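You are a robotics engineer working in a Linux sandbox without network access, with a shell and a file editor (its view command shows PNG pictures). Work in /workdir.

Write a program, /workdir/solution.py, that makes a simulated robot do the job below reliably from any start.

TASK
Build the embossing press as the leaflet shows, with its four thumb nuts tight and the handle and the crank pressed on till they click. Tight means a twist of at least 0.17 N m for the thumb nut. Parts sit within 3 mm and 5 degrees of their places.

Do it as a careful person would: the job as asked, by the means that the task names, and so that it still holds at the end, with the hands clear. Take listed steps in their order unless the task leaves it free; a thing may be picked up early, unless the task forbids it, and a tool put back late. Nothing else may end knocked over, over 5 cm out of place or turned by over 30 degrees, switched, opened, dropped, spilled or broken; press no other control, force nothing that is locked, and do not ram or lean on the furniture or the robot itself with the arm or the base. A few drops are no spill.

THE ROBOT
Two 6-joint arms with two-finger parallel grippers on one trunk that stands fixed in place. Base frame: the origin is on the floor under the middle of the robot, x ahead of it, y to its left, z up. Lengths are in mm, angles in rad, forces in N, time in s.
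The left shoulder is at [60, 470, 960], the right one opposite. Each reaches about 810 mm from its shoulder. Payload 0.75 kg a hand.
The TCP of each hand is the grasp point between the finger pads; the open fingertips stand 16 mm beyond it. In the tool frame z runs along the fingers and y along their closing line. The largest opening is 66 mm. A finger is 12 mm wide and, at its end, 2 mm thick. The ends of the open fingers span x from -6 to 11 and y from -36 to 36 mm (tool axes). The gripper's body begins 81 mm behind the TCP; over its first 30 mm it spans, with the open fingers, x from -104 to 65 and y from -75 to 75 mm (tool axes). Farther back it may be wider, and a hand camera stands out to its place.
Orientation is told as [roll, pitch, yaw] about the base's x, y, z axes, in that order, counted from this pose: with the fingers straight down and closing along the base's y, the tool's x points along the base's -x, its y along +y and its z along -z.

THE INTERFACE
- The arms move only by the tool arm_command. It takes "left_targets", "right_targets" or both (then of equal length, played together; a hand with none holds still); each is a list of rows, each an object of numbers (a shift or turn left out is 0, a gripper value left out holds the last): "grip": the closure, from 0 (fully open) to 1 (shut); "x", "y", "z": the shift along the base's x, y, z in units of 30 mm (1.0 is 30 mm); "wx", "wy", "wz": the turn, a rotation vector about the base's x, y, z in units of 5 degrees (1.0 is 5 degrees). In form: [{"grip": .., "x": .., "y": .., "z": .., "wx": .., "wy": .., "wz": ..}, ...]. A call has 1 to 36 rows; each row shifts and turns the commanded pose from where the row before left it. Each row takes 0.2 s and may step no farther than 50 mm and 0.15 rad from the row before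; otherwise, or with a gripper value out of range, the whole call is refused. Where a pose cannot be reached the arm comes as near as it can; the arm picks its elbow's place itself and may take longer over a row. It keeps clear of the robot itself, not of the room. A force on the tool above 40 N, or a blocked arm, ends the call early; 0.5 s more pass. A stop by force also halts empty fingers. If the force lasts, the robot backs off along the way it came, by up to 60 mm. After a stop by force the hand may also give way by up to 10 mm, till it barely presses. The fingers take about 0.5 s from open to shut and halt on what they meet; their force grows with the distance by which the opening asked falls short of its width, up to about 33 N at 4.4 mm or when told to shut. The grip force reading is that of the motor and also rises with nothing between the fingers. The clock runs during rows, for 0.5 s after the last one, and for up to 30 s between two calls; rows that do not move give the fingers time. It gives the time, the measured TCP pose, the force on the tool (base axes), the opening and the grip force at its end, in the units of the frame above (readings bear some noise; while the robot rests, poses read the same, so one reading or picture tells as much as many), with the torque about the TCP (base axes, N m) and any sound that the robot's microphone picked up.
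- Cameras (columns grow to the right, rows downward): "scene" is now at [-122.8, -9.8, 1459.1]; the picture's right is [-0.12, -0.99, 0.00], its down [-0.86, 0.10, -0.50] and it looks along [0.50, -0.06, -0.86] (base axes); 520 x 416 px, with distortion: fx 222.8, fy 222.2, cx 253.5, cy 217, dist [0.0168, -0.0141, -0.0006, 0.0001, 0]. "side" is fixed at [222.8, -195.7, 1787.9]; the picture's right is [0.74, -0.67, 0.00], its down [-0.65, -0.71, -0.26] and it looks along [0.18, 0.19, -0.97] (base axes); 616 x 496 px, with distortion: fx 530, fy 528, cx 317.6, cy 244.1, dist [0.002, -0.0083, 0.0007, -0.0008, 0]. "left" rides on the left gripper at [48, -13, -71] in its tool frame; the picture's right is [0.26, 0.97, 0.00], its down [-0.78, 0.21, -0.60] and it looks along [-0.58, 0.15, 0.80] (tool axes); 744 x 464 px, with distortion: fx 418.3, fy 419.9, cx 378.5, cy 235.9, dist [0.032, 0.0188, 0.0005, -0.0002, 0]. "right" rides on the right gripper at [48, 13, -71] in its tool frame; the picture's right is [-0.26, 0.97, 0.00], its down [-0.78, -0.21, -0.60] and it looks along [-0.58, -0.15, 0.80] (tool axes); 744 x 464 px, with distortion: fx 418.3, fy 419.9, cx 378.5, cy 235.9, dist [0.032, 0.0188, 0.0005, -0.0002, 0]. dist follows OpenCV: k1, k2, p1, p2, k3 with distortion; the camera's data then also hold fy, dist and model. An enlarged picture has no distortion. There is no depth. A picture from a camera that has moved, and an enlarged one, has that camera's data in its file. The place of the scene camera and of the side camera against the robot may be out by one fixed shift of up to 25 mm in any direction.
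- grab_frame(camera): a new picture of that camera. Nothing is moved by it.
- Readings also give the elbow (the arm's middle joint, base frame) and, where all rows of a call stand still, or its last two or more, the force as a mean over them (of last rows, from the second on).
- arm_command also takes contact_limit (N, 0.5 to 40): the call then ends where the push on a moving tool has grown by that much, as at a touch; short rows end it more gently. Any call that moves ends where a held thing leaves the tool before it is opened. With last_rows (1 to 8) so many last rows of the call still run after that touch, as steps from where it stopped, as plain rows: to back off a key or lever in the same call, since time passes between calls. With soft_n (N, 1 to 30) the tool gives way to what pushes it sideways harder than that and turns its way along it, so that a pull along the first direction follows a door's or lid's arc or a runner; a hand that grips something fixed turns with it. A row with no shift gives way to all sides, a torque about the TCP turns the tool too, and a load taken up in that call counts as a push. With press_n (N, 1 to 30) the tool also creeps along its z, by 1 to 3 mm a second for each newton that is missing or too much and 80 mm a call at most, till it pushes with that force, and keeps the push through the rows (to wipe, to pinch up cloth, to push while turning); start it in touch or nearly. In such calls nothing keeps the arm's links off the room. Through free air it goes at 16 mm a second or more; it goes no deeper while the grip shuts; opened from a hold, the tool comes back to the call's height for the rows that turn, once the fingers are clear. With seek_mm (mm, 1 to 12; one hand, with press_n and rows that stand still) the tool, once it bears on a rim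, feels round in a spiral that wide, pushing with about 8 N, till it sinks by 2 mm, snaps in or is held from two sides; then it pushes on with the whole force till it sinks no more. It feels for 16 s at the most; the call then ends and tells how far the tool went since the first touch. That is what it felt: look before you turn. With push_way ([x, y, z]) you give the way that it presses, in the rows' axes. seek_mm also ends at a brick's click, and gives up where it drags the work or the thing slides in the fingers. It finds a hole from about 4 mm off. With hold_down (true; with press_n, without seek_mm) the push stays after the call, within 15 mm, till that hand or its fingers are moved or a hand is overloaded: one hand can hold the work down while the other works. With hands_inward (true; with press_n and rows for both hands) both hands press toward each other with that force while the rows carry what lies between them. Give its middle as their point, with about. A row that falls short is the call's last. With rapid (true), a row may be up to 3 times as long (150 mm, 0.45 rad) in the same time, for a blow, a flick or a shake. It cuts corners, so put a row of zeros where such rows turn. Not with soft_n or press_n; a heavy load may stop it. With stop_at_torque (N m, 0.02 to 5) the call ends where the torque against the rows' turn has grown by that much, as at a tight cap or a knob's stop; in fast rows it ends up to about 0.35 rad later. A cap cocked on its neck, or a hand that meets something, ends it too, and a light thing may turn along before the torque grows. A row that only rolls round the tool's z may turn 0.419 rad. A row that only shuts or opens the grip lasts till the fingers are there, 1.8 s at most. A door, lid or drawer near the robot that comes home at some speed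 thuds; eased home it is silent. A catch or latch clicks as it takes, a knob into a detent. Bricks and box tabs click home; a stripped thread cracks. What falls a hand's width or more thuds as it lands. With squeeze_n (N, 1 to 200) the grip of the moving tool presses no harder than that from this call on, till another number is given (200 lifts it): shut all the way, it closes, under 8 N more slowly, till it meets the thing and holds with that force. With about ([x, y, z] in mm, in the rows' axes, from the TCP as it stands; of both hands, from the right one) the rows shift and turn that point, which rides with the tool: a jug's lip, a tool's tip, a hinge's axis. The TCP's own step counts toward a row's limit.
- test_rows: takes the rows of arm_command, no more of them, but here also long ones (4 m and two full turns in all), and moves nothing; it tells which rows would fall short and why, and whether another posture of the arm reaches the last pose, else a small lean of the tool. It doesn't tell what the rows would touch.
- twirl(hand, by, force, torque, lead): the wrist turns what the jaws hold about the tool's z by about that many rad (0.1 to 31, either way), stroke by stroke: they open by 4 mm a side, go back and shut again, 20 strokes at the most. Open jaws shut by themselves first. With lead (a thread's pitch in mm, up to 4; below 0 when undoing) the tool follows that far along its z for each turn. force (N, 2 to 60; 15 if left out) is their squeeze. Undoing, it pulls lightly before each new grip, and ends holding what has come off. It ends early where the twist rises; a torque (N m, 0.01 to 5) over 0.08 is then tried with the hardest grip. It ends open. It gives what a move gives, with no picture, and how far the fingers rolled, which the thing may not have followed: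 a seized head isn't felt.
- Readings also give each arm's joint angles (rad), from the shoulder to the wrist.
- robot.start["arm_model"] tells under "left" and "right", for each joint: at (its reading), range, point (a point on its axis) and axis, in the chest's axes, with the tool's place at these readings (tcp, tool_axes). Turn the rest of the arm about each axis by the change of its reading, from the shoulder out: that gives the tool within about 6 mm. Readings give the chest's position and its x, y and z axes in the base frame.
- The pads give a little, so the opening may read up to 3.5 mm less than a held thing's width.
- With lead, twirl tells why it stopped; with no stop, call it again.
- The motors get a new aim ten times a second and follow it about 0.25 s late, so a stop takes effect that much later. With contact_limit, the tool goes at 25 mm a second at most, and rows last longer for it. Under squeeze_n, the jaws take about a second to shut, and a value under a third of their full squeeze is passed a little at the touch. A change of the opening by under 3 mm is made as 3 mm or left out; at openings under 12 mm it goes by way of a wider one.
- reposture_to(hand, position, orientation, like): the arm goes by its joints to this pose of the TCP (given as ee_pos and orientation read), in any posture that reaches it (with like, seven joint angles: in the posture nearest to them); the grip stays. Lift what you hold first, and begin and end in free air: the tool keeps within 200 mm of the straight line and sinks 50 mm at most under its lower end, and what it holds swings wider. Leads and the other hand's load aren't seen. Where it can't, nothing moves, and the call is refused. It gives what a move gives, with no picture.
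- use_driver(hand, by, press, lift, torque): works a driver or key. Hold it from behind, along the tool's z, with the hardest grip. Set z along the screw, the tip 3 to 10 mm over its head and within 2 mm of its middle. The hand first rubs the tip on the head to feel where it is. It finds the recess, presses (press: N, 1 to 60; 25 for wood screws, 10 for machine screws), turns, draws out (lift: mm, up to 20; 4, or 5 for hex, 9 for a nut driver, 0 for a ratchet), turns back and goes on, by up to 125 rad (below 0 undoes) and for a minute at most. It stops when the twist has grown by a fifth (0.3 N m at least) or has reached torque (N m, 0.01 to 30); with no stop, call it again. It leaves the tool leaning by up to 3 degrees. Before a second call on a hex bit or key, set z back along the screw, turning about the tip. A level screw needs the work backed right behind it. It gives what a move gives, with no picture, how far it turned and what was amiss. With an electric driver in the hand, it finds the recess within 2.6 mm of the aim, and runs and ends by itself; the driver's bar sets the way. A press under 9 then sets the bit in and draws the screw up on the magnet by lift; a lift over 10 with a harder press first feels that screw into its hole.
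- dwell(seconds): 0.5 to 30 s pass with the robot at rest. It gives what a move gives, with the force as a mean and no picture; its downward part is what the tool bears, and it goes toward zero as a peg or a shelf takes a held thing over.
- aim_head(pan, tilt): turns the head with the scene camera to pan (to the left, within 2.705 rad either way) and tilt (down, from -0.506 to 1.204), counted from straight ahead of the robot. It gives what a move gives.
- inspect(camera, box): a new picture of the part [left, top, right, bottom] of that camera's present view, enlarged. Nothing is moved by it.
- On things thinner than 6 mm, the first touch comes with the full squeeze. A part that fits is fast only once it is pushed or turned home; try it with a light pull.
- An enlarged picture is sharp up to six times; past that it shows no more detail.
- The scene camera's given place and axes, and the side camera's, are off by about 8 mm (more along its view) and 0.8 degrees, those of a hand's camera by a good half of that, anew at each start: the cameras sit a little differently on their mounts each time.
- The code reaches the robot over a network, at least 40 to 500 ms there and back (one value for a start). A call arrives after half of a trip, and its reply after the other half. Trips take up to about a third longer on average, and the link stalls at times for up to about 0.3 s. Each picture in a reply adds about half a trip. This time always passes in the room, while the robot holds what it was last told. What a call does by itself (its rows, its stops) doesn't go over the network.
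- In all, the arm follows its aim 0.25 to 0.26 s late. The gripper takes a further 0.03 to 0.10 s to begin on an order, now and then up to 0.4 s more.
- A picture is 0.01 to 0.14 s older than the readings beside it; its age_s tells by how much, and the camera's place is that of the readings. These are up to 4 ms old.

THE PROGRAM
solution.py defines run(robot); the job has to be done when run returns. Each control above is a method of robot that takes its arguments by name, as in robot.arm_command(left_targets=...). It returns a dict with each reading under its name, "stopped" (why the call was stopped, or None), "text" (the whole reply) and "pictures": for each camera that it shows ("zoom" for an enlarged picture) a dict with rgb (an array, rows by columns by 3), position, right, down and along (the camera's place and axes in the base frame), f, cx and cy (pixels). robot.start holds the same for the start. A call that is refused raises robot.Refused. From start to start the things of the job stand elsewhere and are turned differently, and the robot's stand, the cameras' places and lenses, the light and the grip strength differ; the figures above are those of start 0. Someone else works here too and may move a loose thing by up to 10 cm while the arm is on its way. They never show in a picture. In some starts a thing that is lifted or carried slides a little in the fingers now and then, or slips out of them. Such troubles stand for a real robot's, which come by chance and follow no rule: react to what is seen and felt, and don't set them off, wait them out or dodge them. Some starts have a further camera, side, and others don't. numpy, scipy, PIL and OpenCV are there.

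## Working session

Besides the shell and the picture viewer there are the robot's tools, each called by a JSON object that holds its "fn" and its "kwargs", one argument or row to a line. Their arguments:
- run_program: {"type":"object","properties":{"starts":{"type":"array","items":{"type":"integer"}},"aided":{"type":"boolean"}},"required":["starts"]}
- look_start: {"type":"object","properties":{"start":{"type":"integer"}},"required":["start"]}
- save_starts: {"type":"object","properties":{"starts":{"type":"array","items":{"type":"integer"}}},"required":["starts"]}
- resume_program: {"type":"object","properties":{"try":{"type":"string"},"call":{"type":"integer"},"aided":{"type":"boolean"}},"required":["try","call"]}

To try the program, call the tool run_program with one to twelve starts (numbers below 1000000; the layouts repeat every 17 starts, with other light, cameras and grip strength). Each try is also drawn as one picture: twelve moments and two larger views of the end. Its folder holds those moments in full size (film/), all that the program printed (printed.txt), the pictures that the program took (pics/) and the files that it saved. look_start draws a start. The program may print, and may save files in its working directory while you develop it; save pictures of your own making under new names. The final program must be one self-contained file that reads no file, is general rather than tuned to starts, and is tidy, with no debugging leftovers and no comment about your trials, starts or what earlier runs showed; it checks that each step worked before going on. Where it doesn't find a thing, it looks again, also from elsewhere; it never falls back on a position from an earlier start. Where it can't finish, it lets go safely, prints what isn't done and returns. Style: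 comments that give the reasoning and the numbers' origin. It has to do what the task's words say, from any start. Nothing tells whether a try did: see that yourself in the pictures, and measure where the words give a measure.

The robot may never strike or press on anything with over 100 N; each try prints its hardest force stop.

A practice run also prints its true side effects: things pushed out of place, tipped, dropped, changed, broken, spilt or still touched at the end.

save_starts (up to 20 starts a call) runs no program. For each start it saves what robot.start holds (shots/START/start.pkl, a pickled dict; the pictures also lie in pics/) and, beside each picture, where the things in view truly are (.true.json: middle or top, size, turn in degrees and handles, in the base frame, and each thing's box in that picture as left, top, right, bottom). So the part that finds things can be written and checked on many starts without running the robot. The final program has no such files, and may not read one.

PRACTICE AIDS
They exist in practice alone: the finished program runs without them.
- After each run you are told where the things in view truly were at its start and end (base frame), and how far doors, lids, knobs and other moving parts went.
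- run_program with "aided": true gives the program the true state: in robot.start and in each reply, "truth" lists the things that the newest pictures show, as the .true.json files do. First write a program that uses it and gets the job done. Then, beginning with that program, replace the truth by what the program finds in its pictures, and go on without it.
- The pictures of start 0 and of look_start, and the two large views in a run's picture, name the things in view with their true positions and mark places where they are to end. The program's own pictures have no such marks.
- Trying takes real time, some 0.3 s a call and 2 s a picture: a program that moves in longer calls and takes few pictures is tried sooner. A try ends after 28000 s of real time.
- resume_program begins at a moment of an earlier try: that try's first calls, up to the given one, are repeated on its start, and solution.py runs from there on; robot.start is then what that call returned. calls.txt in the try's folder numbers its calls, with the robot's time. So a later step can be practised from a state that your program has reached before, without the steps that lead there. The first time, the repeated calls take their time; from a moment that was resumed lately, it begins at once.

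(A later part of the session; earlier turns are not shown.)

```bash
cd /workdir && cat src/j_hands.py src/k_base.py
```

```text
# ----------------------------------------------------------------------------------------------
# Ways to hold each part, and plans that bring it from where it lies to where it belongs. Where no
# grasp suits both ends, the part is set down on the way and taken anew, by either arm.
# ----------------------------------------------------------------------------------------------

PAD = np.array([3.65, 0, 12])       # the middle of where the fingertips touch, in the tool's axes
STEEPEST = 70 * DEG                 # at more lean the hand's body comes too near the table
ALL_ROUND, FROM_ABOVE = np.arange(-180, 180, 7.5), np.arange(-60, 61, 7.5)
# What a part may do in the fingers: creep, slide a little, or swing round.
SLIPS = spread(0.2, 0.2, 0.3, 0.3), spread(2, 3, 3, 3), spread(4, 6, 10, 6)


class Grasp:
    """The tool's pose in a part's axes: its pads at a point, closing along y when yaw is 0,
    leaning about the closing line, and tipped across it (degrees)."""

    def __init__(self, point, width, yaw=0.0, lean=0.0, tip=0.0, cost=0.0, pad=PAD):
        axes = rot(Z * yaw * DEG) @ DOWN @ rot(X * tip * DEG) @ rot(Y * lean * DEG)
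        self.T, self.width, self.cost = pose(point, axes) @ pose(-pad), width, cost


def pinches(axis, width, points, cost=0.0, tips=(0, -5, 5, -10, 10), leans=ALL_ROUND):
    """Grasps on two flat faces across an axis. The fingers' faces slant by 5.6 degrees, so a small tip is harmless."""
    return [Grasp(point, width, 90 * (axis is X) + half, lean, 90 * (axis is Z) + tip, cost + (tip / 6) ** 2)
            for point in points for half in (0, 180) for tip in tips for lean in leans]


def round_pinches(width, points, depth, tips, leans=FROM_ABOVE, cost=0.0):
    """Grasps on a rod along x, with the pads that far past its axis."""
    return [Grasp(point, width, half, lean, tip, cost, PAD - Z * depth)
            for point in points for half in (0, 180) for tip in tips for lean in leans]


def roller_grasps(width):
    return (round_pinches(width, [ORIGIN], 4, range(-30, 31, 10))
            + round_pinches(width, [ORIGIN], 1, range(-50, 51, 5), FROM_ABOVE[4:-4], 1))


def plate_grasps(side):
    """An upright finger would meet the brass roller, so the hand is tipped away from it, just so
    far that it shuts along the diagonal of the plate's section: that gives the plate no twist."""
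    return [Grasp((0, 0, 36), 44.7, half, lean, 13 * side, pad=PAD - 2 * Z) for half in (0, 180) for lean in FROM_ABOVE[3:-3]]


GRASPS = {
    "frame": pinches(X, 16, [(0, b * STUD_Y, 55) for b in SIDES]) + pinches(Y, 22.8, [(0, b * 24.6, 60) for b in SIDES], 1),
    "block": pinches(X, 23.2, [(0, 0, 14)]) + pinches(X, 23.2, [(0, 0, 16.5)], 0.5) + pinches(Y, 34, [(0, 0, 14)], 6, [0]),
    "pad": pinches(X, 23.2, [(0, 0, 9)], leans=FROM_ABOVE) + pinches(X, 23.2, [(0, 0, 6)], 1),
    "steel roller": roller_grasps(27),
    "brass roller": roller_grasps(26.4),
    "guard": pinches(Y, 41, [(0, 0, 62), (0, 0, 68)]) + pinches(X, 17, [(0, b * 18, 70) for b in SIDES], 3, [0]),
    "feed plate": plate_grasps(1) + plate_grasps(-1) + pinches(Y, 44, [(0, 0, 35)], leans=FROM_ABOVE),
    "bridge": pinches(Y, 44, [(0, 0, 3)], leans=FROM_ABOVE) + pinches(Y, 44, [(0, 0, 5)], 0.3, leans=FROM_ABOVE),
    "nut": [Grasp((0, 0, 6.5 + abs(lean) / 20), 23.6, yaw, lean) for yaw in range(0, 360, 15) for lean in FROM_ABOVE]
           + [Grasp((0, 0, 9), 23.6, yaw, lean, cost=2) for yaw in range(0, 360, 30) for lean in range(-180, 180, 15)],
    "handle": pinches(Y, 14, [(0, 0, 26)], leans=FROM_ABOVE)
              + pinches(Z, 9.7, [(x, 2 * b, 26) for x in (0, -8, 8) for b in SIDES], tips=(0, -7, 7))
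              + pinches(X, 15.6, [(a * 30, b, z) for a, b in PAIRS for z in (6, 8)], tips=[0]),
    "crank": pinches(Y, 16, [(11, 0, 0)], leans=ALL_ROUND[12:-11])
             + round_pinches(15.6, [(36, 0, -33)], -1, range(-180, 180, 10)),
}
# Which side may be up when a part is set down, if not just its top.
STANDS = {"block": [Z, Y], "nut": [Z, X], "crank": RESTS["crank"][::2], "handle": [Y, -Y]}
FINGER_CORNERS, PALM_CORNERS = corners_of(fingers(0)), corners_of(PALM)


@functools.cache
def grasps_for(kind):
    """Those grasps in which the hand meets the part with its pads alone."""
    part = cloud(SHAPES[kind], 2)
    return [grasp for grasp in GRASPS[kind] if gap(fingers(grasp.width + 4) + PALM, grasp.T, part) > 0]


class Halt:
    """A pose at which a part is taken or let go, and the shift by which it leaves or comes."""

    def __init__(self, T, away=30 * Z, spare=9.0, toll=0.0, floor=TABLE):
        self.T, self.poses, self.floor = T, np.array([T, shifted(T, away)]), floor
        self.spare, self.toll = spare, toll     # how far the fingers must be able to open, and a cost

    def floor_room(self, grips, widths):
        up = self.T[2] @ grips
        tips = (up[:, :3] @ FINGER_CORNERS.T).min(1) - np.abs(up[:, 1]) * (widths + self.spare) / 2
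        return up[:, 3] - self.floor + np.minimum(tips, (up[:, :3] @ PALM_CORNERS.T).min(1) - 8)


def swung(part, angle):
    """Where a part is when fingers that came askew, and so wider open, have turned it by shutting (degrees)."""
    return Halt(pose(part.middle, rot(Z * angle * DEG)) @ shifted(part.T, -part.middle), spare=9 + 0.7 * abs(angle))


def cramp(room):
    """The cost of having only so much room; the soft arm puts up with a little overlap."""
    return np.where(room > -2.5, 2 * np.maximum(1.5 - room, 0), np.inf)


def cheapest(costs, tolls, goals, legs):
    """The cheapest way from halt 0 to one of the halts 1 to goals, given what each hold costs at
    each halt: its cost, and for each leg the first halt, the hold and the last halt."""
    spent = np.array([0] + [np.inf] * (len(costs) - 1), costs.dtype)
    ways, best = [[]] * len(costs), (np.inf, [])
    for _ in range(legs):
        taken = spent[:, None] + costs
        source = taken.argmin(0)
        brought = taken.min(0) + costs
        spent = brought.min(1) + tolls
        ways = [ways[source[hold]] + [(source[hold], hold, halt)] for halt, hold in enumerate(brought.argmin(1))]
        best = min(best, *zip(spent[1:1 + goals], ways[1:]), key=lambda way: way[0])
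        spent[:1 + goals] = np.inf
    return best


def hand_room(obstacles, T, opening):
    """The hand's clearance; its body is less well placed than its fingertips and wants 6 mm more."""
    return min(obstacles.clearance(fingers(opening), T), obstacles.clearance(PALM, T) - 6)


class Floor:
    """How far each place on the table is from its edges and from the given things, in cells of 2 mm."""

    def __init__(self, survey, things):
        cells = WORKPLACE[0] + 2 * np.mgrid[:310, :620, :1].T[0]
        behind = cells[..., 0] > max(tray_.corners[:, 0].max() for tray_ in survey.trays)      # not the job's room
        free = (survey.on_table(cells) & ~behind).astype(np.uint8).copy()
        for thing in (thing for thing in things if not thing.lost):
            cv2.fillConvexPoly(free, cv2.convexHull(((thing.corners - WORKPLACE[0])[:, :2] / 2).astype(np.int32)), 0)
        self.distance = 2 * (cv2.distanceTransform(free, cv2.DIST_L2, 5) - cv2.distanceTransform(1 - free, cv2.DIST_L2, 5))

    def room(self, x, y):
        return self.distance[np.clip((y - WORKPLACE[0, 1]) / 2, 0, 619).astype(int),
                             np.clip((x - WORKPLACE[0, 0]) / 2, 0, 309).astype(int)]


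class Hands(Mover):
    def __init__(self, robot):
        super().__init__(robot)
        self.setbacks, self.chance = 0, np.random.default_rng(0)

    def holding_costs(self, poses, grips):
        """For each arm and each of the grips (tool poses), what it costs to hold a thing at all these poses."""
        leans = lean_of(poses[0] @ grips)
        usable = leans < STEEPEST
        tools = poses[:, None] @ grips[usable]
        tools = np.r_[tools, backed(tools[:1], 55)]
        costs = np.full((2, len(grips)), np.inf)
        for row, arm in zip(costs, self.arms):
            q, room = arm.postures(tools)
            jumps = np.where(np.abs(q - q[0]).max((0, 2), initial=0) < 2.5, 0, np.inf)    # round the end of a joint's range
            row[usable] = strain(q, room).max(0) + jumps + 2 * leans[usable] + 2 * leans[usable] ** 2
        return costs

    def spots(self, part, *shun):
        """A few free and level places to set the part down at, in all turns. The far part of the
        left tray and all of the right one bear holders, so they aren't used."""
        radius = norm(part.corners - part.middle).max()
        floor = Floor(self, [p for p in (*self.parts, *shun) if p not in (part, self.table, self.trays[0])])
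        places = np.mgrid[280:660:15, -300:420:15, :1].reshape(3, -1).T
        room = floor.room(places[:, 0], places[:, 1]) - radius
        far = np.max([norm((places - arm.chain.shoulder)[:, :2]) for arm in self.arms], axis=0)
        chosen = []
        for index in np.argsort(0.15 * far - np.minimum(room, 45)):
            place = places[index]
            if room[index] > 12 and len(chosen) < 10 and all(norm(place[:2] - other[:2]) > 60 for other, _ in chosen):
                level, plain = self.ground(place + radius * np.array([X, Y, -X, -Y]))
                if plain and (level == TABLE or apply(inv(self.trays[0].T), place)[0] + radius < 52):
                    chosen.append((place + Z * level, 0.06 * max(45 - room[index], 0)))
        return [Halt(resting(part.kind, up, place, yaw * DEG), toll=toll, floor=place[2])
                for place, toll in chosen for up in STANDS.get(part.kind, [Z]) for yaw in range(0, 360, 20)]

    def plan(self, part, goals, spots=(), swing=0):
        """The cost of the best way to one of the goals, and its first leg: arm, grasp and where it ends.
        Clearances are slow to work out, so only those of the way that looks best are, till it stays best."""
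        grasps, halts = list(grasps_for(part.kind)), [swung(part, swing), *goals, *spots]
        checked = {(0, len(grasps))}
        if part.holder in self.arms:
            grasps.append(Grasp(ORIGIN, part.holder.opening + 1))
            grasps[-1].T = inv(part.local)
        grips, widths = np.array([grasp.T for grasp in grasps]), np.array([grasp.width for grasp in grasps])
        own = np.array([grasp.cost for grasp in grasps]) + self.chance.random(len(grasps)) * min(self.setbacks, 3)
        costs = np.array([self.holding_costs(halt.poses, grips) + own / 2 for halt in halts], np.float32)
        over_floor = np.array([cramp(halt.floor_room(grips, widths)) for halt in halts])
        costs += over_floor[:, None]
        if part.holder in self.arms:
            costs[0] = np.inf
            costs[0, self.arms.index(part.holder), -1] = 0
        obstacles, tolls = [self.obstacles(), self.obstacles(part)], np.array([8 + halt.toll for halt in halts], np.float32)
        while len(checked) < 1500:
            total, legs = cheapest(costs.reshape(len(halts), -1), tolls, len(goals), 4 if spots else 1)
            fresh = {(halt, hold % len(grasps)) for first, hold, last in legs for halt in (first, last)} - checked
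            if not legs:
                break
            if not fresh:
                side, index = divmod(legs[0][1], len(grasps))
                return total, self.arms[side], grasps[index], halts[legs[0][2]]
            for halt, index in fresh:
                grasp = grasps[index]
                room = hand_room(obstacles[min(halt, 1)], halts[halt].T @ grasp.T, grasp.width + halts[halt].spare)
                costs[halt, :, index] += max(cramp(room) - over_floor[halt, index] - 2 * (halt > len(goals)), 0)
            checked |= fresh
        return np.inf, None, None, None

    def fetch(self, parts, goals):
        """Get the handiest of these parts into a grasp that suits one of the goals: gives the arm and that goal."""
        for _ in range(6):
            (cost, *leg), part = min(((self.plan(part, goals), part) for part in parts), key=lambda p: p[0][0])
            swing, spots = 0, self.spots(part) if cost > 20 else ()      # two easy legs cost 20
            for angle in (0, -15, 15, -30, 30, -45, 45):
                if cost > (45 if angle else 20):
                    other, *first = self.plan(part, goals, spots, angle)
                    if other + abs(angle) / 3 < cost:
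                        cost, leg, swing = other + abs(angle) / 3, first, angle
            if cost == np.inf:
                break
            arm, grasp, halt = leg
            if arm.held is not part:
                self.take(arm, part, grasp, swing)
            if halt in goals:
                return arm, halt
            self.put_down(arm, halt.T)
            parts = [part]
        raise Trouble(f"there is no way to take the {parts[0].kind}")

    def standoff(self, arm, T):
        """A pose behind T at which the fingers can open wide, so that the camera sees what is between them."""
        obstacles = self.obstacles()
        poses = [backed(T, distance) for distance in (55, 75, 100, 40)]
        return max(poses, key=lambda P: min(hand_room(obstacles, P, WIDEST), 8)
                   + 100 * (arm.reaches(P) and arm.line(arm.postures(P)[0], T) is not None))

    def close_on(self, arm, part, grasp, swing=0):
        """Look at the part from nearby, go in round it, and shut the fingers."""
        planned = swung(part, swing).T @ grasp.T
        self.travel(arm, self.standoff(arm, planned), WIDEST)
        if not self.glance(arm.camera, part, NUDGED, spread(5, 3, 6, 8)):
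            self.lose(part)
        halt, obstacles = swung(part, swing), self.obstacles()
        goal = halt.T @ grasp.T
        spare = max(halt.spare + np.array([5, 2, -1]), key=lambda s: min(hand_room(obstacles, goal, grasp.width + s), 2))
        if hand_room(obstacles, goal, grasp.width + spare) < -3 or norm(goal[:3, 3] - planned[:3, 3]) > 25:
            raise Trouble(f"the {part.kind} lies otherwise than it seemed")
        arm.slide(backed(goal, max(norm(arm.T[:3, 3] - goal[:3, 3]) - 15, 25)), pitch=5, opening=grasp.width + spare)
        arm.slide(backed(goal, 2), pitch=5)
        arm.settle(goal, 0.9)
        arm.grip(0, FULL_SQUEEZE)
        if abs(arm.opening + 1 - grasp.width) > 3.5:        # the pads give by about 1 mm
            self.belief.unsettle(part, SHOVED)
            raise Trouble(f"the fingers missed the {part.kind}")

    def take(self, arm, part, grasp, swing):
        self.close_on(arm, part, grasp, swing)
        self.belief.put(part, swung(part, swing).T, spread(1.2 + abs(swing) / 10, 1, 2, 2), arm)
        arm.held, arm.width = part, arm.opening
        self.lift(arm)
        self.glance(arm.camera, part, *SLIPS)

    def lift(self, arm, way=Z):
        """Draw the held part straight out till it is clear of everything."""
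        part, obstacles = arm.held, self.obstacles(arm.held)
        rise = next((h for h in range(25, 125, 10) if obstacles.clearance(part.solids, shifted(part.T, way * h)) > 6), 125)
        arm.slide(within_reach(arm, shifted(arm.T, way * rise)), pitch=4, free=False)

    def let_go(self, arm):
        """Take the strain off, open a little, and draw the fingers back before they open wide."""
        arm.held = None
        arm.relax()
        arm.grip(arm.opening + 7)
        goal = within_reach(arm, self.standoff(arm, arm.T))
        arm.slide(within_reach(arm, backed(arm.T, 20)), pitch=4, free=False)
        arm.slide(goal)
        arm.grip(WIDEST)

    def put_down(self, arm, T):
        part = arm.held
        self.travel(arm, within_reach(arm, shifted(T, Z * 25) @ inv(part.local)))
        self.glance(arm.camera, part, *SLIPS)
        arm.settle(shifted(T, Z * 8) @ inv(part.local), 2)
        arm.slide(shifted(T, -Z * 1.5) @ inv(part.local), pitch=2.5, free=False)
        self.belief.put(part, T, spread(2, 0.5, 0.5, 3))
        self.let_go(arm)
        if not self.glance(arm.camera, part, NUDGED, spread(6, 1, 3, 12)):
            self.lose(part)

    def set_aside(self, arm):
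        """Lay down a part whose place in the fingers isn't known: lower it at a free spot till it bears."""
        part = arm.held
        reach = norm(part.corners - apply(arm.T, PAD)).max()
        lowest = np.array([flat_pose(*apply(spot.T, middle_of(part.solids))[:2], spot.floor + TIP + 2, yaw_of(spot.T))
                           @ pose(axes=DOWN) for spot in self.spots(part)] + [shifted(arm.T, NOWHERE)])
        costs = sum(strain(*arm.postures(pose(Z * height) @ lowest)) for height in (0, reach))
        goal = lowest[np.argmin(costs + 1e-3 * np.arange(len(costs)))]
        self.travel(arm, shifted(goal, Z * reach))
        for height in np.arange(0, reach, 6)[::-1]:
            arm.slide(shifted(goal, Z * height), pitch=3, free=False)
            if arm.T[2, 3] > goal[2, 3] + height + 5:
                break
        self.belief.put(part, part.T, SHOVED)
        part.lost = True
        self.let_go(arm)


# ----------------------------------------------------------------------------------------------
# Setting the base where both arms reach all of it. It is too heavy to lift, so it is drawn along
# by a stud and follows like a trailer. Places on the table are complex numbers here.
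# ----------------------------------------------------------------------------------------------

STUDS = [complex(a * STUD_X, b * STUD_Y) for a, b in PAIRS]
FOOT = np.array([complex(x, y) for x in np.linspace(-102, 84, 11) for y in np.linspace(-62, 62, 8)
                 if x in (-102, 84) or abs(y) == 62])
HANDIEST = 345 + 10j        # midway between the arms, and as near to them as the robot's deck allows the hands


def trail(stud, angle, run):
    """Where the base goes (places and headings, in its own axes) on an arc of that turn and length.
    Friction acts at about 60 mm from the plate's middle, so the point that can't go sideways lies
    60 ** 2 / r behind the middle when the stud is r ahead of it."""
    middle, shares = FOOT.mean(), np.linspace(0, 1, 7)
    ahead = (stud - middle) / abs(stud - middle)
    axle = middle - ahead * 60 ** 2 / abs(stud - middle)
    headings = np.exp(1j * angle * shares)
    chords = run * shares * np.sinc(angle * shares / (2 * np.pi)) * np.sqrt(headings)
    return axle + ahead * chords - axle * headings, headings


def on_top(place, heading):
    return flat_pose(place.real, place.imag, TABLE, np.angle(heading))


DRAGS = list(itertools.product(STUDS, np.arange(-80, 81, 10) * DEG, range(-120, 121, 20)))
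TRAILS = np.array([trail(*drag) for drag in DRAGS])


def stud_grasps(stud):
    grasps = [Grasp((stud.real, stud.imag, z), 6, yaw, lean, cost=z / 15)
              for z in (36, 56) for yaw in range(0, 360, 20) for lean in range(-45, 46, 15)]
    hand, base = fingers(20) + PALM, cloud(SHAPES["base"], 2)
    return [grasp for grasp in grasps if gap(hand, grasp.T, base) > 4]


class Bench(Hands):
    def stand_for_press(self, floor):
        """The handiest free place. The crank's end points at the right shoulder: the arms are stiff
        only along their reach, and so each can also lean as its parts let it."""
        places = (np.arange(330, 620, 5)[:, None] + 1j * np.arange(-200, 100, 5)).ravel()
        headings = complex(*self.arms[1].chain.shoulder[:2]) - places
        headings /= np.abs(headings)
        feet = places[:, None] + headings[:, None] * FOOT
        best = np.argmin(np.abs(places - HANDIEST) + 10 * np.maximum(18 - floor.room(feet.real, feet.imag).min(1), 0))
        return places[best], headings[best]

    def hold_for(self, index, grasps):
        """The best arm and grasp for a drag, with their cost."""
        poses = np.array([self.base.T @ shifted(on_top(*state), -Z * TABLE) for state in TRAILS[index].T[::2]])
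        grips = np.array([grasp.T for grasp in grasps])
        stud = apply(grips[0], PAD)
        pull = unit(apply(inv(poses[0]) @ poses[1], stud) - stud)       # best across the fingers, or the stud rolls out
        costs = self.holding_costs(poses, grips) + [grasp.cost for grasp in grasps] + 6 * (1 - np.abs(grips[:, :3, 1] @ pull))
        side, best = np.unravel_index(costs.argmin(), costs.shape)
        return costs.min(), self.arms[side], grasps[best], poses

    def next_drag(self, floor, goal, facing):
        """The first of up to four drags that bring the base to the goal, by a beam search; None if it is there."""
        def left(places, headings):
            return np.abs(places - goal) / 10 + np.abs(np.angle(headings / facing)) / (6 * DEG)

        def room(places, headings):
            feet = places[..., None] + headings[..., None] * FOOT
            return floor.room(feet.real, feet.imag).min(-1)

        places, headings = np.array([[complex(*self.base.T[:2, 3])], [np.exp(1j * yaw_of(self.base.T))]])
        best = (left(places, headings)[0] + 0.3 * max(10 - room(places, headings)[0], 0), None)
        studs = np.array([drag[0] for drag in DRAGS])
        efforts = 2 + np.abs(np.diff(TRAILS[:, 0] + TRAILS[:, 1] * studs[:, None])).sum(1) / 150
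        grasps, obstacles = {stud: stud_grasps(stud) for stud in STUDS}, self.obstacles(self.base)
        spent, firsts, holds = np.zeros(1), None, {}
        for _ in range(4):
            ends = places[:, None] + headings[:, None] * TRAILS[:, 0, -1], headings[:, None] * TRAILS[:, 1, -1]
            source, drag = np.divmod(np.argsort(spent[:, None] + efforts + left(*ends), axis=None)[:6000], len(DRAGS))
            places, headings = (places[source, None] + headings[source, None] * TRAILS[drag, 0],
                                headings[source, None] * TRAILS[drag, 1])
            # The base strays from its arc by up to 15 mm, so less room than that costs ever more.
            spent = spent[source] + efforts[drag] + (np.maximum(16 - room(places, headings)[:, 1:], 0) ** 2).mean(1) / 8
            places, headings = places[:, -1], headings[:, -1]
            keep = np.argsort(spent + left(places, headings))[:150]
            if firsts is None:
                for k in keep:
                    cost, arm, grasp, poses = self.hold_for(drag[k], grasps[studs[drag[k]]])
                    holds[drag[k]] = (arm, grasp, TRAILS[drag[k]])
                    spent[k] += 0.3 * cost - 1 if min(hand_room(obstacles, T @ grasp.T, 20) for T in poses) > 8 else np.inf
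            firsts = (drag if firsts is None else firsts[source])[keep]
            places, headings, spent = places[keep], headings[keep], spent[keep]
            totals = spent + left(places, headings)
            if totals.min() < best[0]:
                best = (totals.min(), holds[firsts[totals.argmin()]])
        return best[1]

    def drag(self, arm, grasp, states):
        self.close_on(arm, self.base, grasp)
        tools = [self.base.T @ shifted(on_top(*state), -Z * TABLE) @ grasp.T for state in states.T]
        try:
            for start, goal in zip(tools, tools[1:]):       # the bare base slides at about 5 N
                path = arm.line(arm.postures(start, arm.q)[0], goal, pitch=7, room=-0.1)
                if path:
                    arm.play(path, free=False, push=5 * unit(goal[:3, 3] - start[:3, 3]))
        finally:
            T = arm.T @ inv(grasp.T)
            self.belief.put(self.base, flat_pose(*T[:2, 3], TABLE, yaw_of(T)), spread(6, 0.05, 0.05, 5))
        self.let_go(arm)
        self.look_down(arm, apply(self.base.T, Z * 30), 290)
        self.check_base(arm, NUDGED, spread(15, 0.01, 0.01, 12))

    def clear_bench(self):
        """Move the parts that lie on the table where the base has to pass or to stand."""
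        place = self.stand_for_press(Floor(self, self.trays))[0]
        way = [Thing("base", on_top(at, np.exp(1j * yaw))) for yaw in np.arange(0, 360, 30) * DEG
               for at in np.linspace(complex(*self.base.T[:2, 3]), place, 3)]
        swept = [s for thing in way for s in thing.body[:1]]
        for part in sorted(self.parts, key=lambda part: part.holder is None):
            if part.kind in KIT and (part.holder or (self.ground(part.corners)[0] < TABLE + TRAY_FLOOR
                                                     and gap(swept, np.eye(4), cloud(part.body)) < 10)):
                self.find_lost(part.kind)
                arm, halt = self.fetch([part], self.spots(part, *way))
                self.put_down(arm, halt.T)

    def set_base(self):
        self.find_lost("base")
        for _ in range(10):
            floor = Floor(self, [part for part in self.parts if part not in (self.base, self.table)])
            hold = self.next_drag(floor, *self.stand_for_press(floor))
            if hold is None:
                break
            self.drag(*hold)
```

```bash
cd /workdir && cat src/l_fit.py src/m_job.py
```

```text
# ----------------------------------------------------------------------------------------------
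# Fitting a part. The fits have about 0.7 mm of play, so both hands' cameras watch: the holding
# hand's from behind the part, the other's from the side.
# ----------------------------------------------------------------------------------------------

OVERTRAVEL = 3.0        # the arm gives about 1 mm a newton, so this is a light push
# Turns in which a part may also go in: a roller in any, and a feed plate as far as its pins' play allows.
ROLLS = [turn(X * angle * DEG) for angle in (0, -20, 20, -40, 40, -60, 60)]
ENTRIES = {"steel roller": ROLLS, "brass roller": ROLLS,
           "feed plate": [half @ turn(X * angle * DEG) for half in HALF_TURNS for angle in (0, -4, 4)]}


class Seat:
    """Where a part belongs: at an offset from one guide, or midway between two. It comes in against
    the way, meets the guides at the entry height, and is let go short of home by up to the slack."""

    def __init__(self, kind, guides, offset, entry, short=0.0, slack=2.0, way=Z, facing=ORIGIN):
        self.kind, self.guides, self.offset, self.entry = kind, guides, np.array(offset, float), entry
        self.short, self.slack, self.way, self.facing = short, slack, way, facing
        self.part, self.snaps = None, kind in ("handle", "crank")

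    def at(self, height):
        mouths = np.array([apply(guide.T, self.offset + self.way * self.entry) for guide in self.guides])
        along = mouths[-1] - mouths[0] + 1e-3 * self.guides[0].T[:3, 0]
        return flat_pose(*mouths.mean(0), np.arctan2(along[1], along[0])) @ pose(self.way * (height - self.entry))

    @property
    def outward(self):
        return self.at(0)[:3, :3] @ self.way

    @property
    def hover(self):
        """A height at which the part is clear of the whole press."""
        bottom = apply(self.at(0), corners_of(SHAPES[self.kind]))[:, 2].min()
        return 14 + (TABLE + STUD_TOP - bottom if self.way is Z else self.entry + 6)

    @property
    def height(self):
        return (self.part.T - self.at(0))[:3, 3] @ self.outward

    @property
    def aside(self):
        return norm(np.cross((self.part.T - self.at(0))[:3, 3], self.outward))

    @property
    def tilt(self):
        if "roller" in self.kind:
            return abs(self.part.T[2, 0])
        return np.arccos(min(self.part.T[:3, :3] @ self.way @ self.outward, 1))

    def astray(self, T):
        """How far the part's holes and guiding edges, some way out from its middle, are beside those of pose T."""
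        keys = 0.7 * corners_of(self.part.solids) * (1 - self.way) * (self.way is Z)
        return norm(np.cross(apply(T, keys) - apply(self.part.T, keys), self.outward)).max()


class Fitter(Bench):
    def study(self, arm, seat, *moves):
        """Look at the seat and its part with both hands' cameras. Tells whether the part was seen."""
        landmarks = [part for part in self.parts if part.holder is self.base and part.kind in ("frame", "bridge")]
        marks = [mark for mark in dict.fromkeys([self.base, *landmarks, *seat.guides]) if mark is not seat.part]
        for mark in marks:
            self.belief.unsettle(mark, NUDGED / (4 if mark in (self.base, *seat.guides) else 16))
        self.belief.unsettle(seat.part, moves[0])
        region = np.r_[seat.part.corners, apply(seat.at(seat.entry / 2), corners_of(seat.part.solids))]
        views, anchored = [arm.other.camera.look(region, 25), arm.camera.look(region, 35)], False
        for mark in marks:
            anchored |= self.see(views, mark, *[STILL, SHOVED][:2 - anchored], mover=self.base)
        if not anchored:
            self.check_base(arm.other, STILL, SHOVED)
        return self.see(views, seat.part, STILL, *moves[1:])

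    def stand_by(self, arm, seat, tools):
        """Bring the other hand's camera to bear on the seat, clear of the poses that this arm will take."""
        arm.busy = True
        self.watch(arm.other, seat.at(seat.entry)[:3, 3], [seat.part, *seat.guides],
                   facing=seat.at(0)[:3, :3] @ seat.facing, shun=arm.postures(np.array(tools))[0])
        arm.busy = False

    def insert(self, arm, seat, turned):
        part, beside = seat.part, np.eye(4)

        def goal(height):
            return seat.at(height) @ beside @ turned @ inv(part.local)

        def astray(height):
            return seat.astray(goal(height) @ part.local)

        def look():
            if not self.study(arm, seat, *SLIPS):
                raise Trouble(f"the {part.kind} doesn't show in the fingers")

        def centre(height, within):
            """Each move ends about 0.6 mm off at random, so it is repeated till one ends well."""
            for _ in range(6 if height > seat.entry else 2):
                arm.slide(goal(height), pitch=5)
                if astray(height) < within and arm.miss(goal(height)) < 0.8 + within:
                    break

        self.travel(arm, goal(seat.hover))
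        self.stand_by(arm, seat, [goal(seat.entry), goal(0), backed(goal(0), 60)])
        look()
        if hand_room(self.obstacles(part), goal(seat.short), arm.opening + 2) < -4:
            raise Trouble(f"the {part.kind} has slid in the fingers")
        if seat.hover > seat.entry + 20:
            centre(seat.hover - 6, 1.5)
            centre(seat.entry + 8, 1.5)
            look()
        height, end, riddles = seat.entry + 3.5, seat.short or -OVERTRAVEL, 0
        for _ in range(12):
            centre(height, 0.6)
            look()
            if astray(height) > 0.8 and height > seat.entry:
                centre(height, 0.6)
            # A part that has snagged shows as a lag of the arm; further in, rubbing adds to that.
            for height, lag in zip(np.r_[np.arange(height - 9, end + 2, -12), end], [3.0] + [5.5] * 9):
                arm.slide(goal(height), pitch=2.5, free=False)
                if seat.height > height + lag:
                    break
            look()
            if seat.height < seat.short + seat.slack:
                return
            # If it snags although it looks centred, the pictures mislead: feel round in a widening spiral.
            riddles += astray(height) < 1.1
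            beside = pose(rot(seat.way * 2.4 * riddles) @ Y * 0.45 * np.sqrt(max(riddles - 1, 0)))
            height = seat.height + 3.5
            arm.slide(shifted(arm.T, 3.5 * seat.outward), pitch=2.5, free=False)
        raise Trouble(f"the {part.kind} doesn't go in")

    def sits(self, arm, seat, *moves):
        """Whether the part, which has been let go at its seat, is in it."""
        if not self.study(arm, seat, *moves):
            self.lose(seat.part)
        highest, steepest = (seat.entry - 1.5, 8 * DEG) if seat.snaps else (1.5, 4 * DEG)
        return -8 < seat.height < highest and seat.tilt < steepest and seat.aside < 2.5

    def mount(self, seat):
        """Bring a part into its seat, from wherever an earlier attempt has left it."""
        self.find_lost("base")
        if seat.part and seat.part.holder not in self.arms and seat.aside < 10:
            arm = min(self.arms, key=lambda a: norm(a.chain.shoulder - seat.at(0)[:3, 3]))
            if seat.part.holder is not self.base:       # it fell right over its seat
                self.belief.put(seat.part, seat.at(0), NUDGED, self.base)
            seat.part.lost = False
            self.look_down(arm, seat.part.middle, 220, self.chance.uniform(-1, 1))
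            self.stand_by(arm, seat, [arm.T])
            with suppress(Trouble):
                if self.sits(arm, seat, SLIPS[0], spread(1, 4, 5, 3), spread(4, seat.entry / 2, 10, 8)):
                    return
        self.find_lost(seat.kind)
        parts = [arm.held for arm in self.arms if arm.held] or [seat.part]
        if parts == [None]:
            parts = [part for part in self.of_kind(seat.kind) if part.holder is None]
        likes = ENTRIES.get(seat.kind) or LIKE.get(seat.kind, [np.eye(4)])
        goals = [Halt(seat.at(seat.short) @ like, seat.outward * (seat.hover - seat.short), spare=2) for like in likes]
        arm, halt = self.fetch(parts, goals)
        seat.part = arm.held
        self.insert(arm, seat, likes[goals.index(halt)])
        self.belief.put(seat.part, seat.at(seat.height * seat.snaps), spread(0.6, 0.2, 0.3, 0.8), self.base)
        self.let_go(arm)
        if not self.sits(arm, seat, SLIPS[0] * 9 * seat.snaps, spread(1, 4, 5, 3)):
            raise Trouble(f"the {seat.kind} doesn't sit")

    def recover(self):
        """After a setback: take the strain off, note a part that has fallen, and draw the hands clear."""
        for arm in self.arms:
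            part, has_turned = arm.held, arm.grip_changed
            arm.busy, arm.width = False, arm.opening
            if part and arm.opening < 4:
                self.belief.put(part, part.T, SHOVED)
                part.lost, arm.held = True, None
            with suppress(Trouble):
                arm.relax()
                if arm.held:
                    on_shaft = part.kind == "crank" and norm(apply(inv(self.base.T), part.T[:3, 3]) - (92, 0, 44)) < 12
                    self.lift(arm, self.base.T[:3, 0] if on_shaft else Z)
                    if has_turned or not self.glance(arm.camera, part, *SLIPS):
                        self.set_aside(arm)
                elif arm.opening < WIDEST - 5:
                    self.let_go(arm)

    def persist(self, step, *arguments):
        for self.setbacks in range(8):
            with suppress(Trouble):
                return step(*arguments)
            self.recover()
        return step(*arguments)


# ----------------------------------------------------------------------------------------------
# The job.
# ----------------------------------------------------------------------------------------------

BRIDGE_TOP, THREAD_START, LEAD = 97.0, 102.7, 1.0      # a nut slides down to the thread, then takes 5.7 turns
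TIGHT = 0.27            # N m over the twist of a running nut: the task's 0.17, and the reading's error twice
RUNNING_SQUEEZE = 15    # N; the fingers slip round a nut at about 0.2 N m with it
NUT_STEP = 7.5 * DEG
WRIST_ON_AXIS = -1.0    # degrees of lean that put the wrist over the pads, so that only the last joint turns


def pokes(opening, yaws):
    """Tool poses with the fingertips on a face whose normal is z; leaning, their lower corner is at its origin."""
    return [Grasp(ORIGIN, opening, yaw, lean, cost=abs(lean) / 4, pad=np.array([PAD[0] - np.clip(lean / 2, -5, 5), 0, TIP]))
            for yaw in yaws for lean in range(-50, 51, 5)]


class Job(Fitter):
    def stroke(self, seat):
        """The arm that can turn a nut furthest at one go, and its tool's poses for that in the seat's axes."""
        turns = np.array([turn(-Z * NUT_STEP * k) for k in range(96)])
        obstacles, strokes = self.obstacles(seat.part), []
        for arm, lean in itertools.product(self.arms, (WRIST_ON_AXIS, -8, 8, -16, 16, -24, 24, -32, 32, -40, 40)):
            tools = turns @ Grasp((0, 0, 6.5 + abs(lean) / 15), 0, 0, lean).T
            q, room = arm.postures(np.array([seat.at(-6), seat.at(30)])[:, None] @ tools)
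            good = (room.min(0) > 0.15) & (np.abs(np.diff(q[0], axis=0, prepend=q[0, :1])).max(1) < 0.5)
            for k in np.flatnonzero(good):
                good[k] = hand_room(obstacles, seat.at(-5) @ tools[k], 33) > 0.5
            for run in np.split(np.arange(96), np.flatnonzero(~good)):
                if len(run) > 8:
                    strokes.append((len(run) - abs(lean) / 2 + 4 * self.setbacks * self.chance.random(), arm, tools[run[1:]]))
        if not strokes:
            raise Trouble("no arm can turn the nut")
        return max(strokes, key=lambda stroke: stroke[0])[1:]

    def screw_down(self, seat):
        """Run the nut down with a light grip till it stops, then turn it on in small steps with the
        full grip till the wrist's torque shows that it is tight."""
        if self.setbacks:
            self.mount(seat)
        nut, (arm, tools) = seat.part, self.stroke(seat)
        self.travel(arm, within_reach(arm, self.standoff(arm, seat.at(seat.height) @ tools[0])), WIDEST)
        self.stand_by(arm, seat, seat.at(0) @ tools[::4])
        self.sits(arm, seat, SLIPS[0])
        running, snug = [], False
        for _ in range(6 + int(400 / len(tools))):
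            start = seat.at(max(seat.height, BRIDGE_TOP - THREAD_START))
            arm.slide(start @ tools[0], pitch=5, opening=35)
            arm.settle(start @ tools[0], 0.8)
            arm.grip(0, FULL_SQUEEZE if snug else RUNNING_SQUEEZE)
            if not 20 < arm.opening < 26:
                raise Trouble("the fingers missed the nut")
            angles = np.arange(1, 20) * 2 * DEG if snug else np.arange(2, len(tools), 2) * NUT_STEP
            path = arm.postures(np.array([start @ flat_pose(0, 0, -LEAD * a / (2 * np.pi), -a) @ tools[0] for a in angles]), arm.q)[0]
            width, proving, tight = arm.opening, snug, False
            is_near = seat.height - LEAD * angles[-1] / (2 * np.pi) < BRIDGE_TOP - THREAD_START + 0.6
            for piece in np.array_split(np.arange(len(path)), len(path) if proving else is_near * len(path) // 3 + 1):
                arm.play(path[piece], free=False, rapid=True)
                running += [arm.twist][:len(running) < 10]
                twist = arm.twist - np.clip(np.median(running), -0.05, 0.1)
                tight, snug = proving and twist > TIGHT, twist > 0.1 or arm.opening > width + 0.6
                if tight or (snug and not proving) or arm.opening < 20:
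                    break
            arm.relax()
            arm.grip(35)
            height = max(seat.height - LEAD * angles[piece[-1]] / (2 * np.pi), BRIDGE_TOP - THREAD_START)
            nut.local = shifted(nut.local, Z * (height - seat.height))
            snug |= height == BRIDGE_TOP - THREAD_START and not proving
            if tight:
                self.let_go(arm)
                self.sits(arm, seat, SLIPS[0], spread(0.2, 3, 1, 1))
                if seat.height < BRIDGE_TOP - THREAD_START + 1.5:
                    return
                raise Trouble("the nut binds before it is down")
            arm.play([*path[:piece[-1]][::-1], arm.postures(start @ tools[0], arm.q)[0]], rapid=True)
            self.glance(arm.other.camera, self.base, NUDGED, SHOVED)
        raise Trouble("the nut doesn't get tight")

    def poke_for(self, arms, face, grasps, shun=()):
        """The best arm and pose to press on a face with, clear of the given balls."""
        obstacles, off = self.obstacles(), face @ pose(4 * Z)
        costs = self.holding_costs(np.array([face, face @ pose(25 * Z)]), np.array([g.T for g in grasps]))
        costs += np.array([g.cost for g in grasps]) + self.chance.random(len(grasps)) * min(self.setbacks, 3)
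        for side, index in zip(*np.unravel_index(np.argsort(costs, axis=None), costs.shape)):
            arm, grasp = self.arms[side], grasps[index]
            if (arm in arms and costs[side, index] < np.inf and hand_room(obstacles, off @ grasp.T, grasp.width) > 2.5
                    and all(apart(balls(arm, arm.postures(face @ grasp.T)[0]), other) > 20 for other in shun)):
                return arm, grasp
        raise Trouble("no hand can press there")

    def press(self, arm, part, face, grasp, forces):
        """Set the fingertips on a face of the part, and press ever harder till it clicks."""
        self.travel(arm, self.standoff(arm, part.T @ face @ grasp.T), WIDEST)
        views = [arm.camera.look()]
        self.see(views, self.base, NUDGED, SHOVED)
        self.see(views, part, SLIPS[0])
        arm.grip(grasp.width, FULL_SQUEEZE)
        clicks, face = arm.clicks, part.T @ face
        arm.slide(face @ pose(12 * Z) @ grasp.T, pitch=6)
        arm.settle(face @ pose(5 * Z) @ grasp.T, 1)
        arm.slide(face @ pose(-Z) @ grasp.T, pitch=2, free=False)
        q = arm.postures(face @ pose(-2 * Z) @ grasp.T, arm.q)[0]
        for force in forces:
            if arm.clicks == clicks:
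                arm.play([q], free=False, push=-force * face[:3, 2])

    def ease_off(self, arm):
        arm.relax()
        arm.slide(within_reach(arm, self.standoff(arm, arm.T)), pitch=6, free=False)
        arm.grip(WIDEST)

    def snap_on(self, seat, face, grasps, clicks, bridge):
        """Mount the handle or the crank and press it home. A level push would shift the press, so
        the other hand holds that down meanwhile."""
        def clicked():
            return sum(arm.clicks for arm in self.arms) > clicks

        self.mount(seat)
        if clicked():
            return
        arm, grasp = self.poke_for(self.arms, seat.part.T @ face, grasps)
        other = arm.other
        if seat.way is X:
            top, shun = pose((-15, 0, 8)), [balls(arm, arm.postures(seat.part.T @ face @ grasp.T)[0])]
            self.press(other, bridge, top, self.poke_for([other], bridge.T @ top, pokes(0, range(0, 360, 15)), shun)[1], (8, 15, 22))
            other.busy = True
        self.press(arm, seat.part, face, grasp, range(3, 37, 3))        # the task gives 5 to 25 N
        self.ease_off(arm)
        if other.busy:
            other.busy = False
            self.ease_off(other)
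        self.belief.unsettle(self.base, NUDGED)
        self.belief.unsettle(seat.part, SLIPS[1] / 4)
        if not clicked():
            raise Trouble(f"the {seat.kind} doesn't click")

    def steps(self):
        """The leaflet's steps in their order; each is named before it is done."""
        def mounted(*seats):
            for seat in seats:
                self.persist(self.mount, seat)
            return [seat.part for seat in seats]

        def in_frames(kind, z, **options):
            return mounted(*[Seat(kind, [frame], Z * z, FRAME_HEIGHT - z, **options) for frame in frames])

        def on_base(kind, places, z, top, **options):
            return [Seat(kind, [self.base], (x, y, z), top - z, **options) for x, y in places]

        yield "the base"
        self.survey()
        for step in (self.calibrate, self.clear_bench, self.set_base):
            self.persist(step)
        yield "the side frames"
        frames = mounted(*on_base("frame", [(a * STUD_X, 0) for a in SIDES], PLATE_TOP, STUD_TOP))
        for roller_, z in (("steel roller", SILL), ("brass roller", SILL + BLOCK_HEIGHT)):
            yield f"the {roller_} with its blocks"
            mounted(Seat(roller_, in_frames("block", z), Z * AXLE, 19, facing=Y))   # its body meets the blocks first
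        yield "the pads"
        in_frames("pad", SILL + 2 * BLOCK_HEIGHT, short=4, slack=2.8)       # the brass roller stops the fingers
        yield "the guard and the feed plates"
        mounted(*on_base("guard", [(GUARD_X + 0.5, 0)], PLATE_TOP, PIN_TOP))
        mounted(*on_base("feed plate", [(0, b * FEED_Y) for b in SIDES], PLATE_TOP, PIN_TOP, short=2, slack=2.8))
        yield "the bridge"
        bridge, = mounted(*on_base("bridge", [(0, 0)], PLATE_TOP + FRAME_HEIGHT, STUD_TOP))
        yield "the thumb nuts"
        for seat in on_base("nut", [(a * STUD_X, a * b * STUD_Y) for b, a in PAIRS], THREAD_START, STUD_TOP):    # crosswise
            mounted(seat)
            self.persist(self.screw_down, seat)
        yield "the crank"
        self.persist(self.snap_on, Seat("crank", self.of_kind("steel roller"), X * 85, 14, slack=7, way=X, facing=Z),
                     pose(X * 20.2, rot(Y * np.pi / 2)), pokes(0, range(0, 360, 15)), sum(a.clicks for a in self.arms), bridge)
        yield "the handle"
        self.persist(self.snap_on, Seat("handle", [bridge], Z * 8, 6.5, slack=4),
                     pose(Z * 31), pokes(36, (90, 270)), sum(a.clicks for a in self.arms), bridge)

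    def finish(self):
        """Set down what a hand still holds, and take both hands away."""
        self.recover()
        for arm in self.arms:
            with suppress(Trouble):
                if arm.held:
                    obstacles, grip = self.obstacles(arm.held), inv(arm.held.local)
                    spots = self.spots(arm.held)
                    self.put_down(arm, max(spots, key=lambda s: arm.reaches(s.poses @ grip) * 50
                                           + hand_room(obstacles, s.T @ grip, arm.opening + 8)).T)
            with suppress(Trouble):
                self.park(arm)


def run(robot):
    job, doing = Job(robot), None
    try:
        for doing in job.steps():
            print("next:", doing)
        print("The press is built.")
    except Trouble as trouble:
        print(f"Not done: {doing} and all that follows in the leaflet, because {trouble}.")
    finally:
        job.finish()
```

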